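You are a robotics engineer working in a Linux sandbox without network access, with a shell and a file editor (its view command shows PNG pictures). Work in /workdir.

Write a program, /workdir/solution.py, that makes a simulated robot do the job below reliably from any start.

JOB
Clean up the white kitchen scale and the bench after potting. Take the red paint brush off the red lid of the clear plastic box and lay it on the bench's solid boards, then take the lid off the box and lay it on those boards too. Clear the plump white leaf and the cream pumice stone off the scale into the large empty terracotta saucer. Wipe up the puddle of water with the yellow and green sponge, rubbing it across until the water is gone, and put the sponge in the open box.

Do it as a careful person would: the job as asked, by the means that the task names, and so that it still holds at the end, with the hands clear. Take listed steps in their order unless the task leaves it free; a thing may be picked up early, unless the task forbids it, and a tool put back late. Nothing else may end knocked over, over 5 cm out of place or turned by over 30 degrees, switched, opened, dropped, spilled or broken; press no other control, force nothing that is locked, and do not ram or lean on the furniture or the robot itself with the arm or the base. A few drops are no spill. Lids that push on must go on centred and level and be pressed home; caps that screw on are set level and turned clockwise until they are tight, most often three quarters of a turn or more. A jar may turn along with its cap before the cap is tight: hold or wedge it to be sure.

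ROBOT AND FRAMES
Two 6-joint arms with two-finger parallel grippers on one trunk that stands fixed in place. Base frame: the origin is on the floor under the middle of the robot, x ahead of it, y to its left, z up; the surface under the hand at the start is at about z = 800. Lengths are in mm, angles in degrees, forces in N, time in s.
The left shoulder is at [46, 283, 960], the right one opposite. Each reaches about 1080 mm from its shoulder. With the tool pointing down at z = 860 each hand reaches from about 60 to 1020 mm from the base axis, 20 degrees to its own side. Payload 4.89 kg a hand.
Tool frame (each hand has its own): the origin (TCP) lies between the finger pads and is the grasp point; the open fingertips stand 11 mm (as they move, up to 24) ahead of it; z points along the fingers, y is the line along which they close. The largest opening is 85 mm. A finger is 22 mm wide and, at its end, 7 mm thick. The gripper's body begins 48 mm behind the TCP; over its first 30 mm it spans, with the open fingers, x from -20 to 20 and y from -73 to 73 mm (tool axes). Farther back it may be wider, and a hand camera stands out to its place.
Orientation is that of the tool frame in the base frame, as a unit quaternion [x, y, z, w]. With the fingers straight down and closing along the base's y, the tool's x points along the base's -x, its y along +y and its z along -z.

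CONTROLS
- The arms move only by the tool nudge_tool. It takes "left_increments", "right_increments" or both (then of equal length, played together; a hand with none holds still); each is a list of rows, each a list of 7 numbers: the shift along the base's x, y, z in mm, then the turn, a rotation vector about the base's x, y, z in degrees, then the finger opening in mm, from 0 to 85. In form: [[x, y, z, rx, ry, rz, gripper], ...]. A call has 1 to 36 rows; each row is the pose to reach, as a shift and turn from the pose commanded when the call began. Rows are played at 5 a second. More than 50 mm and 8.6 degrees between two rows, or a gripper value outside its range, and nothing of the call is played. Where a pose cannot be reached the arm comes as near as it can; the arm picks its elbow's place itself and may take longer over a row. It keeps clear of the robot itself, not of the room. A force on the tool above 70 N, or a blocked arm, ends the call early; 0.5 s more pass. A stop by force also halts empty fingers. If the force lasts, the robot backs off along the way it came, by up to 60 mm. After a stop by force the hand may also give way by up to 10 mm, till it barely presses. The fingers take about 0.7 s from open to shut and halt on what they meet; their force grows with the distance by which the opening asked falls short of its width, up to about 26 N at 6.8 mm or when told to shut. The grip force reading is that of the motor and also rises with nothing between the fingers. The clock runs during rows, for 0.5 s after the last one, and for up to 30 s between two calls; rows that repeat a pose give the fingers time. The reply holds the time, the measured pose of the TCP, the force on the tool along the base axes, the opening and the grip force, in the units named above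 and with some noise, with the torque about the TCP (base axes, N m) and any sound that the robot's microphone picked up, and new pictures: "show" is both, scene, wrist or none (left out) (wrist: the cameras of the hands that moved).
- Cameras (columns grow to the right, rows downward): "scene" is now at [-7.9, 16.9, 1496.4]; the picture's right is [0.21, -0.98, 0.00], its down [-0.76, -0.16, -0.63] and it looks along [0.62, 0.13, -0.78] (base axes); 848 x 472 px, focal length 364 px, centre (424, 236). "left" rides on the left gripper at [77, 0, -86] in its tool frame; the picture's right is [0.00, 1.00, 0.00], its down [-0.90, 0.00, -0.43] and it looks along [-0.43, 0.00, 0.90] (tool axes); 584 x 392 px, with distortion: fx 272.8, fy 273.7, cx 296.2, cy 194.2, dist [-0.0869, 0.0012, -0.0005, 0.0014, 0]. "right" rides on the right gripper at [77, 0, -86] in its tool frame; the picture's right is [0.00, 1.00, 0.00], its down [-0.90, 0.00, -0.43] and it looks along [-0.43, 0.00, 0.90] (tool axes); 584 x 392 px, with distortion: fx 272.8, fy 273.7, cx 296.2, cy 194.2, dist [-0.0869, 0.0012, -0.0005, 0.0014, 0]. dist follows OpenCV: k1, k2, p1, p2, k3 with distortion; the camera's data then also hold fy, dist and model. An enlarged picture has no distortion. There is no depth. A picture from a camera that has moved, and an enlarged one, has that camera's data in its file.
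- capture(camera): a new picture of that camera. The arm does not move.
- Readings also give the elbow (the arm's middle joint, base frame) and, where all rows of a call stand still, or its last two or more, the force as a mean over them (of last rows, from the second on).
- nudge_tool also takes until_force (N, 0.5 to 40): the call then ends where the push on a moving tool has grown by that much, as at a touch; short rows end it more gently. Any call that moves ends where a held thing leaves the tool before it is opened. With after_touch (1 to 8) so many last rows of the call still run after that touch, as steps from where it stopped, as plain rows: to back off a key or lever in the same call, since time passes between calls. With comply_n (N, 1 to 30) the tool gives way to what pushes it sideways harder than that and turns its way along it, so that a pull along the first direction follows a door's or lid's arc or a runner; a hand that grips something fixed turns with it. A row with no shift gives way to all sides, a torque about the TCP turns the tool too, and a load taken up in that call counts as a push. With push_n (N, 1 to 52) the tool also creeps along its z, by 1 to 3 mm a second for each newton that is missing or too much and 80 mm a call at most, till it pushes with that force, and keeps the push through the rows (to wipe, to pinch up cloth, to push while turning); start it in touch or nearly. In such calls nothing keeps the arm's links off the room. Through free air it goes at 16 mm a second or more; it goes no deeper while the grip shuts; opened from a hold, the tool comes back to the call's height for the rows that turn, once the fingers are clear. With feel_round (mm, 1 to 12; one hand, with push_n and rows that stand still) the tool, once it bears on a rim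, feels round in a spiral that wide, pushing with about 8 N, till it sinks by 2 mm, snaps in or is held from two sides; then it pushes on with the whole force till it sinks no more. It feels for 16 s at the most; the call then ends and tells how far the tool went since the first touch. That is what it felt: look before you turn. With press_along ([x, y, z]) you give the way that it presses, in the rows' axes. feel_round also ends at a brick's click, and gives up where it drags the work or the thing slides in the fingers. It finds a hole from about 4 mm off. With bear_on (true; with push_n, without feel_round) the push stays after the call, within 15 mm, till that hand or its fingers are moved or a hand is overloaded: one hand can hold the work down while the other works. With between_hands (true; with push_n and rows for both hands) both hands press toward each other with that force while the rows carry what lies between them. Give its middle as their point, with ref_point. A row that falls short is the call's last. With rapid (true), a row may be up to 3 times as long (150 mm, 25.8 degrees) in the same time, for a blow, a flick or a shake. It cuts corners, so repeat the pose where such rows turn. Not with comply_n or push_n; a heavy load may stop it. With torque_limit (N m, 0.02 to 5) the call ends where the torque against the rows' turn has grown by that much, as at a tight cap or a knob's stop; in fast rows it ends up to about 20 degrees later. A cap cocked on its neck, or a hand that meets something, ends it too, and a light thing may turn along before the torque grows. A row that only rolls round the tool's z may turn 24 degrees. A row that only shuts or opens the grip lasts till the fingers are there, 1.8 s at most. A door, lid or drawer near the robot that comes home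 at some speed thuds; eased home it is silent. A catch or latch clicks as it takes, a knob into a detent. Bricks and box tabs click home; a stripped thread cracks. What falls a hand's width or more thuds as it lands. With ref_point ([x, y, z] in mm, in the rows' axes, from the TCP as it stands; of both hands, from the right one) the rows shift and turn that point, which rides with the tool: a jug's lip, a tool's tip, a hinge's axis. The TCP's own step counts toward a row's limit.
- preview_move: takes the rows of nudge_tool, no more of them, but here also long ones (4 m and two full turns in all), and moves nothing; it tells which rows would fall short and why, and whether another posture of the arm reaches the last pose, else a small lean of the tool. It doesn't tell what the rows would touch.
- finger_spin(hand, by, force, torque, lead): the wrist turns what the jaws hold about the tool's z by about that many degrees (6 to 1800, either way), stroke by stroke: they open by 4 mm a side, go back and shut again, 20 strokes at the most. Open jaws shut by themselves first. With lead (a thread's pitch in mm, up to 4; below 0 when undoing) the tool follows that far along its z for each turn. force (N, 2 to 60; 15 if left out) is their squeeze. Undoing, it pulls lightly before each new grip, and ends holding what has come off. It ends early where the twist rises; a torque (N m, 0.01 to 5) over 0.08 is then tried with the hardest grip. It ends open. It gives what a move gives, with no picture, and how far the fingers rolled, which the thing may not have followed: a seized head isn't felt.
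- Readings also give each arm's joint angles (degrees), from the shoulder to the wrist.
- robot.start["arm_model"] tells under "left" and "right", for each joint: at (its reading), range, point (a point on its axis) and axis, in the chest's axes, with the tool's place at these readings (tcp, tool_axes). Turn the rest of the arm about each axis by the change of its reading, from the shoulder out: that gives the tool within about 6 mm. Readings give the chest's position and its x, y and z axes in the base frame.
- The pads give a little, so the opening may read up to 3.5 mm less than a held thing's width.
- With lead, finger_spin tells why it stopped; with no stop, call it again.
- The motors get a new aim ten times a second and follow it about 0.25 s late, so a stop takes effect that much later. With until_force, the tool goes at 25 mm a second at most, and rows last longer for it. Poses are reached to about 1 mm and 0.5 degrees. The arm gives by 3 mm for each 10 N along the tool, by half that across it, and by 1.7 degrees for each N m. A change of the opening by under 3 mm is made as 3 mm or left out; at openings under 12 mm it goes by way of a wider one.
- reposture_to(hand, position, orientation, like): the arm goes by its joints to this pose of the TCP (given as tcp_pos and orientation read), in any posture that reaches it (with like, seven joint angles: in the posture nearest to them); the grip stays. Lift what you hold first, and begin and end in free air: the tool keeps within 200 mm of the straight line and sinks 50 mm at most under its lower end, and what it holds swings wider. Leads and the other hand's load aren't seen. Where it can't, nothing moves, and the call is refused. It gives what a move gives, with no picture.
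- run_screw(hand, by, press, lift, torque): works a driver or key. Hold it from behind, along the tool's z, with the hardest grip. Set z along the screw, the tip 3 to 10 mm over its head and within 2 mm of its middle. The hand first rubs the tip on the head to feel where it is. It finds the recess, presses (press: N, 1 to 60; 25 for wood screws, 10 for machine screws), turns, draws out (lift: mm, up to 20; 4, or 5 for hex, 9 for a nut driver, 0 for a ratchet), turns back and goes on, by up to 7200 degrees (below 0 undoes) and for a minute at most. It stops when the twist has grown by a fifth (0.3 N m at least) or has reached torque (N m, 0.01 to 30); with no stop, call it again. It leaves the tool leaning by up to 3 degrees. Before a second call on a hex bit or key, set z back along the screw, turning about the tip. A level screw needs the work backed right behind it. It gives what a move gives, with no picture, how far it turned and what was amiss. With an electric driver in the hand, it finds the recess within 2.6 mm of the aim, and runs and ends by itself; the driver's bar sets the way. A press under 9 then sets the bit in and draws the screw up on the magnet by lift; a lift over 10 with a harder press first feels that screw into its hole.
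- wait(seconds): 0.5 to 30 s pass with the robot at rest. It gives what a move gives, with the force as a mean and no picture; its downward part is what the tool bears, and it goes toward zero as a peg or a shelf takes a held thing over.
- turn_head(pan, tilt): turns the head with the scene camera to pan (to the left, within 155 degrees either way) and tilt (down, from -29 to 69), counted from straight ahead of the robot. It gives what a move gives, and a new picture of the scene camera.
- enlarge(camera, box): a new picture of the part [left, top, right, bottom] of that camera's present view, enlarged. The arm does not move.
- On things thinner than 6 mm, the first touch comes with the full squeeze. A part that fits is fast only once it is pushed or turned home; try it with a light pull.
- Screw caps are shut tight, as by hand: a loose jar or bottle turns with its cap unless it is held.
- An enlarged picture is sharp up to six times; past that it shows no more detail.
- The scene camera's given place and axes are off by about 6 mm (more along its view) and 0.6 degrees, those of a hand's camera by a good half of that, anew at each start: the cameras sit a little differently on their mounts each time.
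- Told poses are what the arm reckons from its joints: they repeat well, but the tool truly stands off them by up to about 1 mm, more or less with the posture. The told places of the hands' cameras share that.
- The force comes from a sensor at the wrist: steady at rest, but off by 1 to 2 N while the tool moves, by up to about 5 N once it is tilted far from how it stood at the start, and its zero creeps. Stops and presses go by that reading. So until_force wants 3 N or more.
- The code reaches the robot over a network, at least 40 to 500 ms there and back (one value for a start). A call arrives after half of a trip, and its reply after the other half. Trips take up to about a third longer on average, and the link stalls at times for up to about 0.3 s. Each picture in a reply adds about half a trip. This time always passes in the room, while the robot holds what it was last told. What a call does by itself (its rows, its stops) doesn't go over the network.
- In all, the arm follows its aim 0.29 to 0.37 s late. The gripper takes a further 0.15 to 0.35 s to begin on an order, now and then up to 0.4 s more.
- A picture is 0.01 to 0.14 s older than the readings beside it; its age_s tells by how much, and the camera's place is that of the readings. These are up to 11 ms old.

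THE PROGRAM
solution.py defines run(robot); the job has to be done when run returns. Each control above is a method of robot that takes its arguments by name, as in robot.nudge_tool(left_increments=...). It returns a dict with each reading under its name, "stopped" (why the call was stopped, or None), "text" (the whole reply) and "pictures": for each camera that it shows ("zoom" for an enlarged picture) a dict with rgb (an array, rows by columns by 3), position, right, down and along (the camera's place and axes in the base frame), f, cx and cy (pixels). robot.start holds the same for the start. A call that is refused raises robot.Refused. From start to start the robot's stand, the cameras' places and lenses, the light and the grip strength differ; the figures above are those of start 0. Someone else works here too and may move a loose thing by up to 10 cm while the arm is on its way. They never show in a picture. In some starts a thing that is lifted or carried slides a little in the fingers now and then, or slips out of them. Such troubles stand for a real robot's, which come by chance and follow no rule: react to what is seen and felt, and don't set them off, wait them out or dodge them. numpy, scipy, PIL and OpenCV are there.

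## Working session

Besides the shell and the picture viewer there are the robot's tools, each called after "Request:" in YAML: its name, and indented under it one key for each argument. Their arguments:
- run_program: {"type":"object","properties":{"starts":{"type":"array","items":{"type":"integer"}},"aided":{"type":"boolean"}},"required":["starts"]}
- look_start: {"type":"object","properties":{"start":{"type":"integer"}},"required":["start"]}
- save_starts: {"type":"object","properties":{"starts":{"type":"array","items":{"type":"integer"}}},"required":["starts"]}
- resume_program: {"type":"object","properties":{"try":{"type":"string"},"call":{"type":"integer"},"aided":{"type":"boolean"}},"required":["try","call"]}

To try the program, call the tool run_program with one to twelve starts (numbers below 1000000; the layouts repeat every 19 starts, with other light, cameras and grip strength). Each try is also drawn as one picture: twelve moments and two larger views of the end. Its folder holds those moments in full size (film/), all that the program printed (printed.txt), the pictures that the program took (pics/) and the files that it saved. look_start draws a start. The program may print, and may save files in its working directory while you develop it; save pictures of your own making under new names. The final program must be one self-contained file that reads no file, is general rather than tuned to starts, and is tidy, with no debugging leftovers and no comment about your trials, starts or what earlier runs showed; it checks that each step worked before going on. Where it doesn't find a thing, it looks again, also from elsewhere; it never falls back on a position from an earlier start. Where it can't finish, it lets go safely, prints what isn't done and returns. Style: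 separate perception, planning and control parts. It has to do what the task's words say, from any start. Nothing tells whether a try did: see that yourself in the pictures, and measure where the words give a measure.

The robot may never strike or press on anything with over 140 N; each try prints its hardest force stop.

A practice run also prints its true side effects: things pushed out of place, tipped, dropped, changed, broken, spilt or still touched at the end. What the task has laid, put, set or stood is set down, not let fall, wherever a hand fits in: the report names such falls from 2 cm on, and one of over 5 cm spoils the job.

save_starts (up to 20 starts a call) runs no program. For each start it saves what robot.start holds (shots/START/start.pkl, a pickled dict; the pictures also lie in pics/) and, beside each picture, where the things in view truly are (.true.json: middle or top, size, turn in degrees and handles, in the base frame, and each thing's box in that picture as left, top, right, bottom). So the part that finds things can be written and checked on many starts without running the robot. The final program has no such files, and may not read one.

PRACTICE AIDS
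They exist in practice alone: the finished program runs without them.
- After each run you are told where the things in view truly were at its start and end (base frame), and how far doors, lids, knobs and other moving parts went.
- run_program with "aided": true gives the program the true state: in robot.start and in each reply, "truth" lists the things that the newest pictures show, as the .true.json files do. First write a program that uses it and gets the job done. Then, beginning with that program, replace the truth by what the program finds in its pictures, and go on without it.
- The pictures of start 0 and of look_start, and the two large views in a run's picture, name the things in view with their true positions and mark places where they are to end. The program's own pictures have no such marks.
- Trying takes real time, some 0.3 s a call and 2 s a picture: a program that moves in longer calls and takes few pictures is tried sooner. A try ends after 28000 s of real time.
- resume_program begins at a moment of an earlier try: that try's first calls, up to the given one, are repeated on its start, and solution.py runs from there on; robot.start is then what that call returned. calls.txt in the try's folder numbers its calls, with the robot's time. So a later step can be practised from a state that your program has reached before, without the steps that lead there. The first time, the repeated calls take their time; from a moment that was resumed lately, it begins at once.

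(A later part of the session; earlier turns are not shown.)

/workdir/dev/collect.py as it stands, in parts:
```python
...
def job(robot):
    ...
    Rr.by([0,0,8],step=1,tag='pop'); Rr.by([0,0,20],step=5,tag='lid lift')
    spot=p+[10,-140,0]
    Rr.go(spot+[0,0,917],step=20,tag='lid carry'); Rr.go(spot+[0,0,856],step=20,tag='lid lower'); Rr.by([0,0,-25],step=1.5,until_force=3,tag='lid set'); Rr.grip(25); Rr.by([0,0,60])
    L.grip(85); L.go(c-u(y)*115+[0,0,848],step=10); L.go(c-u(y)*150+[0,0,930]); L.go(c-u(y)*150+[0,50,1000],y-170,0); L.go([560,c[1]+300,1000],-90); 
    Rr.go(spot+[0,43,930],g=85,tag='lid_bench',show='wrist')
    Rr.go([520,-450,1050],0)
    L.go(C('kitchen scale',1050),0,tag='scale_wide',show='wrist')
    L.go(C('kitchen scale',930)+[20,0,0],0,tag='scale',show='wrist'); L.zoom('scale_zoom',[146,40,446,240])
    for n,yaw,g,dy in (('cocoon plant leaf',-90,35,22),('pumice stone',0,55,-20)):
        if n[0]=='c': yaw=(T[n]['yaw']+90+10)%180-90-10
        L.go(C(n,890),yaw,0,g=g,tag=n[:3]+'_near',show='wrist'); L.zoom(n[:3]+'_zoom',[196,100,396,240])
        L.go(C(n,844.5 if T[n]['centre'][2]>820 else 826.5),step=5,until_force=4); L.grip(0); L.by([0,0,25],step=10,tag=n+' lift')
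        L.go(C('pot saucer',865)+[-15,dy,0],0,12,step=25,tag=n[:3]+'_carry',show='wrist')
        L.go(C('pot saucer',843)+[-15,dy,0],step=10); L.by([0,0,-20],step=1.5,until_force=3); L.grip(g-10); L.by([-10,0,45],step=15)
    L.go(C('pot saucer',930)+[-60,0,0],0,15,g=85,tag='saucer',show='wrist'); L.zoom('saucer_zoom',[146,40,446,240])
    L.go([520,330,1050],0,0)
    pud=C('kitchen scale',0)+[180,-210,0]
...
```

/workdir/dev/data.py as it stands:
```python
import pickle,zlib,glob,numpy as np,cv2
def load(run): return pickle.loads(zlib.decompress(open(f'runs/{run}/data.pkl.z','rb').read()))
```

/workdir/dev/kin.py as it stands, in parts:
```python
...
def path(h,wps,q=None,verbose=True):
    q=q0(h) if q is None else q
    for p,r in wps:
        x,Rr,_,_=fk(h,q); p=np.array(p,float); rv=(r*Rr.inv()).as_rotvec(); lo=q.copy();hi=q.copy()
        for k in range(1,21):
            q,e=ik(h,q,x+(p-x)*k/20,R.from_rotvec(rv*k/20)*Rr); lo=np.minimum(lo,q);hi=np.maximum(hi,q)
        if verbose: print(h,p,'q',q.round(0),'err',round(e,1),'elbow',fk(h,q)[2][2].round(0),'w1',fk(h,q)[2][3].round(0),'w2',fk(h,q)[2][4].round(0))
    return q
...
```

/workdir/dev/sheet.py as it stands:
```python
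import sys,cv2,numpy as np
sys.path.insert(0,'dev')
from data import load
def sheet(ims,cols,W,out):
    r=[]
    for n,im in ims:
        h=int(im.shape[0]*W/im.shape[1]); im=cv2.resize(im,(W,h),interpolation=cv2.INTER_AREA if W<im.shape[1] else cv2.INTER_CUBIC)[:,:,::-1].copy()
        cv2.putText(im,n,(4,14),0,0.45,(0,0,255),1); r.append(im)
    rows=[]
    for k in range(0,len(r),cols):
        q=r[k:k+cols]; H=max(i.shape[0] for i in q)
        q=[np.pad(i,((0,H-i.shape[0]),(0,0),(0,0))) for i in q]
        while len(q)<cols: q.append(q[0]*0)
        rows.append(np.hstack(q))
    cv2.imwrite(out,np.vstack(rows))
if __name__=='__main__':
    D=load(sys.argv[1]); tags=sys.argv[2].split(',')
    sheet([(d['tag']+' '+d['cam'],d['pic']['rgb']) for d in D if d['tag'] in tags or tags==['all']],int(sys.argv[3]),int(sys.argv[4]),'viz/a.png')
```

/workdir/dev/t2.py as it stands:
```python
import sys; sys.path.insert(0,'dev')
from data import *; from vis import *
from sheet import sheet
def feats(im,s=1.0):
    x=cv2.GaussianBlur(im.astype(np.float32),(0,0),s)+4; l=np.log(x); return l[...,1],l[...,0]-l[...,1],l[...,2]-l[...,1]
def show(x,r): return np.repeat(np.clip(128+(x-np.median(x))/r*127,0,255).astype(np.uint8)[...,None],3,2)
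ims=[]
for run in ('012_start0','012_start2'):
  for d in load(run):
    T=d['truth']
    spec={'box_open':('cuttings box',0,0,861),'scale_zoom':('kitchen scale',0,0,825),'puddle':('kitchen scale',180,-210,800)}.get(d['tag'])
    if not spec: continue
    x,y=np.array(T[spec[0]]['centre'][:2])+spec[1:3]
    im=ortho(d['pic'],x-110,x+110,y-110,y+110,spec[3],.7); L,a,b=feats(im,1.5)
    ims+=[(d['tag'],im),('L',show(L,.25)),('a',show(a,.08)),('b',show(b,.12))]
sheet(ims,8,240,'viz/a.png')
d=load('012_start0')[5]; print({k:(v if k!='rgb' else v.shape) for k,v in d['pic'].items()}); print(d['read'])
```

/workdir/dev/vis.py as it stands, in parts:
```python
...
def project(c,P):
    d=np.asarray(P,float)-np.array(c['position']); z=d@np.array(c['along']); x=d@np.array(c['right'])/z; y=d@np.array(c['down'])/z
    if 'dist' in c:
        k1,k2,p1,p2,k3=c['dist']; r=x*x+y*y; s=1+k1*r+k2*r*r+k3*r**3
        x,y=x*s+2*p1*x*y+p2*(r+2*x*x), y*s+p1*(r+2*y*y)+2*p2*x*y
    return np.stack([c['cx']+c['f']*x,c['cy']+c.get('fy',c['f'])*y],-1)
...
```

View /workdir/viz/a.png

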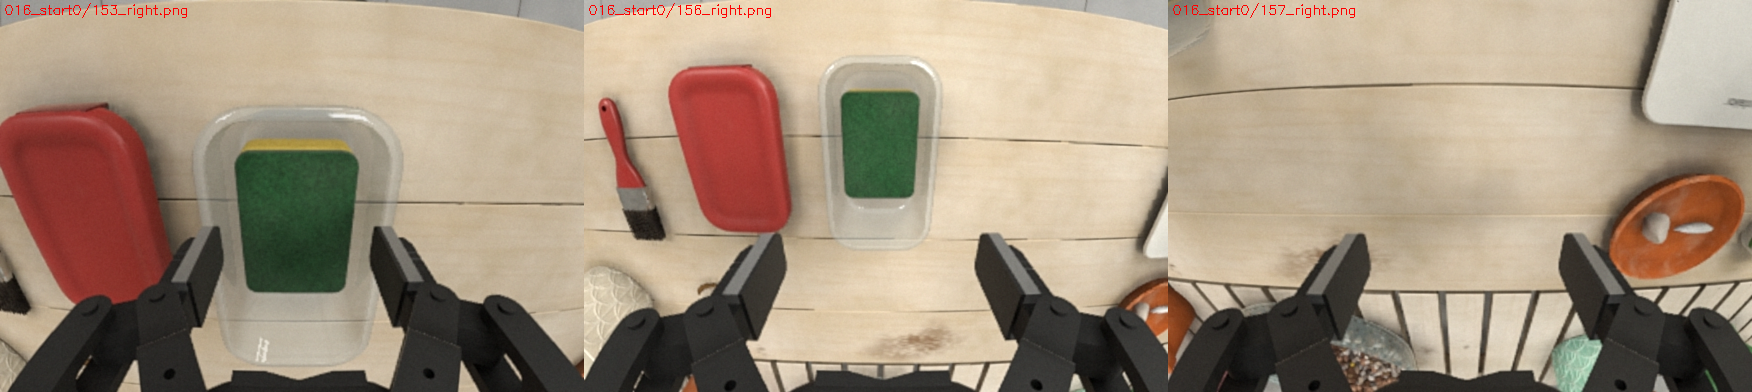

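```bash
cd /workdir && sed -i 's/from vis import \*/from vis import ortho,project/' dev/t2.py && python3 dev/t2.py
```

```text
{'position': array([ 572.9, -300.3, 1186. ]), 'right': array([2.2e-03, 1.0e+00, 4.0e-04]), 'down': array([ 0.902 , -0.0021,  0.4317]), 'along': array([ 4.317e-01, -6.000e-04, -9.020e-01]), 'f': 272.8, 'cx': 296.2, 'cy': 194.2, 'fy': 273.7, 'dist': array([-0.0869,  0.0012, -0.0005,  0.0014,  0.    ]), 'model': 'radial', 'age_s': 0.04, 'rgb': (392, 584, 3)}
{'left_tcp_pos': [479.7, 330.1, 1099.9], 'left_orientation': [0.0, 1.0, 0.0, 0.001], 'left_force': [0.0, -0.2, 0.7], 'left_ft_torque': [0.02, 0.02, 0.0], 'left_finger_gap': 85.1, 'left_gripper_force': 0.0, 'left_joint angles': [-6.1, -11.2, 0.0, 106.3, 95.2, 90.0, -6.1], 'left_elbow': [-21.9, 403.9, 1376.7], 'right_tcp_pos': [649.6, -300.5, 1100.0], 'right_orientation': [0.001, 1.0, 0.001, 0.001], 'right_force': [-0.3, -0.1, -0.6], 'right_ft_torque': [0.0, -0.04, -0.01], 'right_finger_gap': 85.1, 'right_gripper_force': 0.1, 'right_joint angles': [-1.5, 13.0, 0.0, 81.8, 94.9, 89.9, -1.4], 'right_elbow': [155.1, -415.0, 1373.9]}
```

View /workdir/viz/a.png

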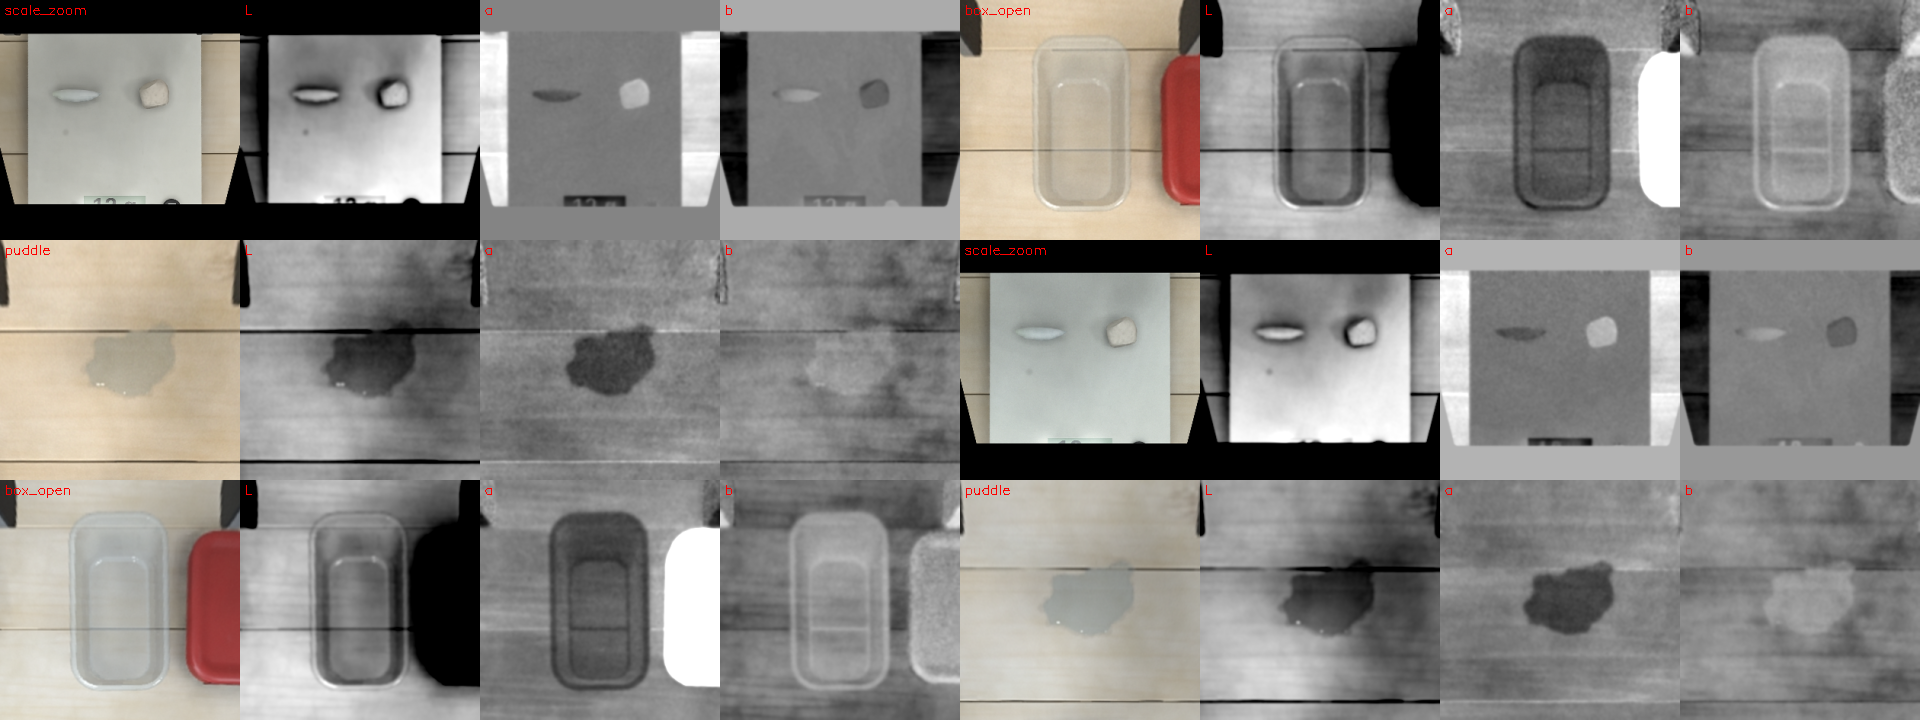

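```bash
cd /workdir && cat > dev/t3.py <<'E'
import sys; sys.path.insert(0,'dev')
from data import *; from vis import project
from sheet import sheet
from scipy.spatial.transform import Rotation as R
ims=[]
for run in range(4):
  for d in load(f'012_start{run}'):
    if d['tag'] not in('lid','scale_wide'): continue
    h=d['cam']; Rm=R.from_quat(d['read'][h+'_orientation']); p=np.array(d['read'][h+'_tcp_pos'])
    c=d['pic']; im=c['rgb'][210:340,140:450]; k=3
    im=cv2.resize(im,None,fx=k,fy=k,interpolation=cv2.INTER_CUBIC).copy()
    for s in(-1,1):
        P=np.array([[11,49.5,11.3],[11,42.5,11.3],[-11,42.5,11.3],[-11,42.5,-26]])*[1,s,1]
        uv=(project(c,p+Rm.apply(P))-[140,210]+.5)*k-.5
        cv2.polylines(im,[(uv*16).astype(np.int32)],False,(255,0,0),1,cv2.LINE_AA,4)
    ims.append((f'{run}{h}',im)); print(Rm.inv().apply(c['position']-p).round(1),c['f'],c['cx'],c['cy'])
sheet(ims[:6],2,930,'viz/a.png')
E
python3 dev/t3.py
```

```text
[ 76.6   0.1 -86.4] 272.8 296.2 194.2
[ 77.5   0.7 -87.2] 272.8 296.2 194.2
[ 76.6   0.1 -86.2] 272.8 296.2 194.2
[ 77.1   1.1 -87.7] 272.8 296.2 194.2
[ 77.    0.  -86.4] 272.8 296.2 194.2
[ 76.7  -1.3 -87.3] 272.8 296.2 194.2
[ 77.   -0.2 -86.3] 272.8 296.2 194.2
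[ 77.2  -0.7 -86.8] 272.8 296.2 194.2
```

View /workdir/viz/a.png

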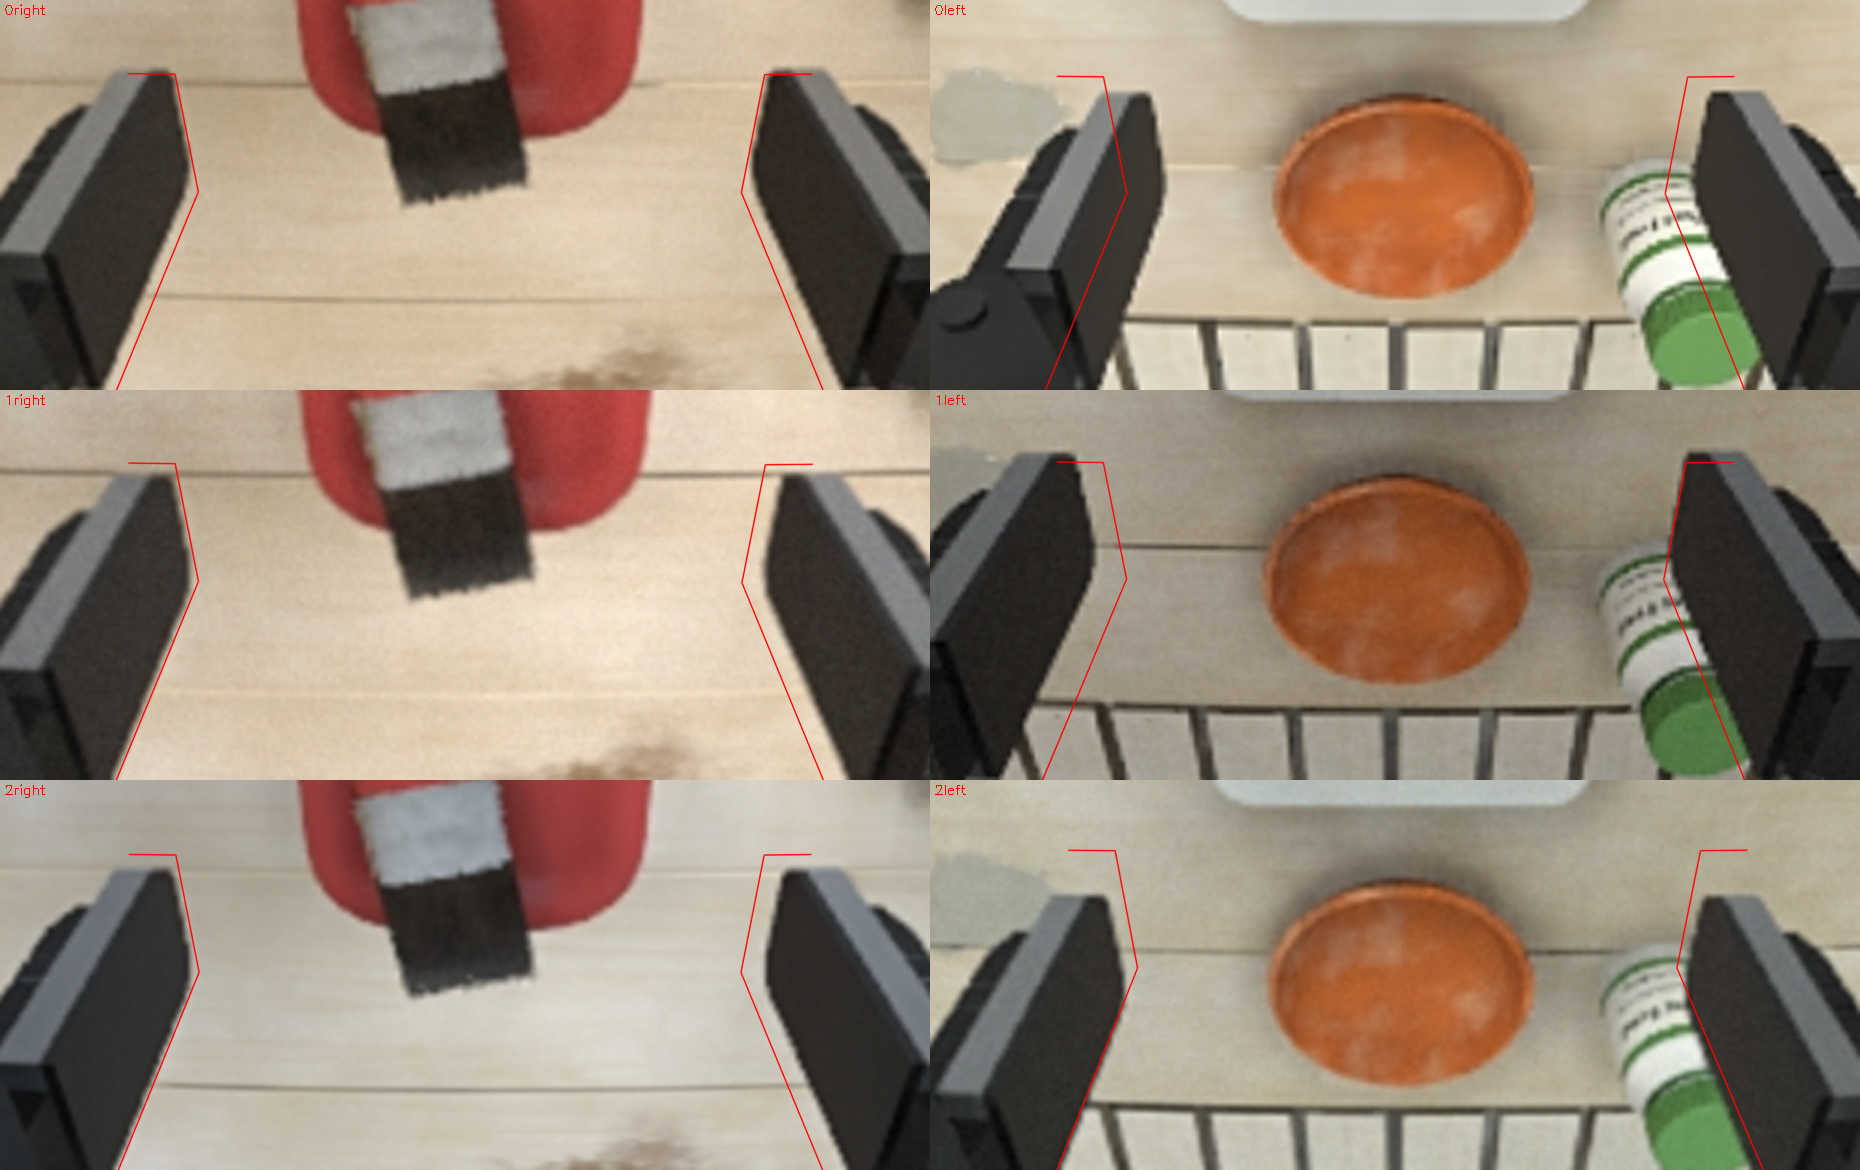

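```bash
cd /workdir && cat > dev/t4.py <<'E'
import sys; sys.path.insert(0,'dev')
from data import *; from vis import project
import json
from scipy.spatial.transform import Rotation as R
from scipy.optimize import minimize
from scipy.ndimage import map_coordinates as mc
def samples(g):
    w,xt,xb,zt=g
    P=np.array([[xt,w+6,zt],[xt,w,zt],[xb,w,zt],[xb,w,zt-25]])
    t=np.linspace(.12,.88,9)[:,None]
    return [(P[i]*(1-t)+P[i+1]*t)*[1,s,1] for s in(-1,1) for i in range(3)]
def score(c,G,Rm,p,off,g):
    tot=0
    for k,S in enumerate(samples(g)):
        uv=project(c,p+Rm.apply(S-off)); d=uv[-1]-uv[0]; n=np.array([d[1],-d[0]])/np.linalg.norm(d)*(1 if k<3 else -1)
        f=lambda q: mc(G,[q[:,1],q[:,0]],order=1)
        tot+=np.mean(f(uv+n)-f(uv-n))
    return tot/6
items=[]
for run in range(4):
  for d in load(f'012_start{run}'):
    if d['tag'] in('lid2','scale'):
        h=d['cam']; items.append((run,h,d['pic'],R.from_quat(d['read'][h+'_orientation']),np.array(d['read'][h+'_tcp_pos'])))
for run,h,c,Rm,p in items:
    g=c['rgb'][...,1].astype(np.float32); g=np.minimum(g/np.percentile(g,70),.75)
    g0=[43,11,-11,11.3]; G=cv2.GaussianBlur(g,(0,0),3)
    best=max(([x,y,0] for x in np.arange(-10,11,1.5) for y in np.arange(-10,11,1.5)),key=lambda o:score(c,G,Rm,p,np.array(o),g0))
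    G=cv2.GaussianBlur(g,(0,0),1)
    r=minimize(lambda v:-score(c,G,Rm,p,v[:3],[43,11,v[3],11.3]),[*best,-10],method='Nelder-Mead',options=dict(initial_simplex=np.r_[best,-10]+np.vstack([np.zeros(4),np.eye(4)*1.5]),xatol=.02))
    print(run,h,r.x.round(1),round(-r.fun,3))
def patch(c,P):
    u,v=np.round(project(c,np.array(P,float))).astype(int); x=c['rgb'][v-3:v+4,u-3:u+4].reshape(-1,3).mean(0); return np.array([np.log(x[1]),np.log(x[0]/x[1]),np.log(x[2]/x[1])])
for run in range(4):
  for d in load(f'012_start{run}'):
    T=d['truth']; c=d['pic']
    if d['tag']=='scale_zoom':
        s=np.array(T['kitchen scale']['centre'])*[1,1,0]
        w=np.mean([patch(c,s+[x,y,800]) for x in (0,20,50) for y in(-120,120)],0)
        print(run,'wood',w.round(2),*[f"{n} {(patch(c,P)-w).round(3)}" for n,P in (('scale',s+[20,0,818]),('leaf',T['cocoon plant leaf']['centre']),('stone',T['pumice stone']['centre']))])
E
python3 dev/t4.py
```

```text
0 right [-0.8 -0.3  0.5 -8. ] 0.266
0 left [ 6.4 -5.4 -4.6 -8. ] 0.258
1 right [-0.4 -1.4  3.5 -8.1] 0.256
1 left [-3.6  1.9  2.7 -8.4] 0.242
2 right [ 0.4 -1.2  3.2 -7.9] 0.271
2 left [ 6.   0.4  3.7 -7.9] 0.252
3 right [ 2.9  1.2  1.8 -8.1] 0.281
3 left [ 4.4 -2.   1.3 -8.1] 0.262
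0 wood [ 5.08  0.06 -0.14] scale [ 0.056 -0.069  0.092] leaf [ 0.076 -0.095  0.124] stone [ 0.147 -0.026  0.065]
1 wood [ 5.01  0.06 -0.12] scale [ 0.062 -0.074  0.094] leaf [-0.058 -0.082  0.11 ] stone [ 0.054 -0.033  0.062]
2 wood [ 5.11  0.03 -0.11] scale [ 0.057 -0.067  0.082] leaf [ 0.056 -0.094  0.112] stone [ 0.132 -0.023  0.064]
3 wood [ 5.06  0.07 -0.11] scale [ 0.079 -0.068  0.089] leaf [ 0.151 -0.094  0.121] stone [ 0.152 -0.03   0.06 ]
```

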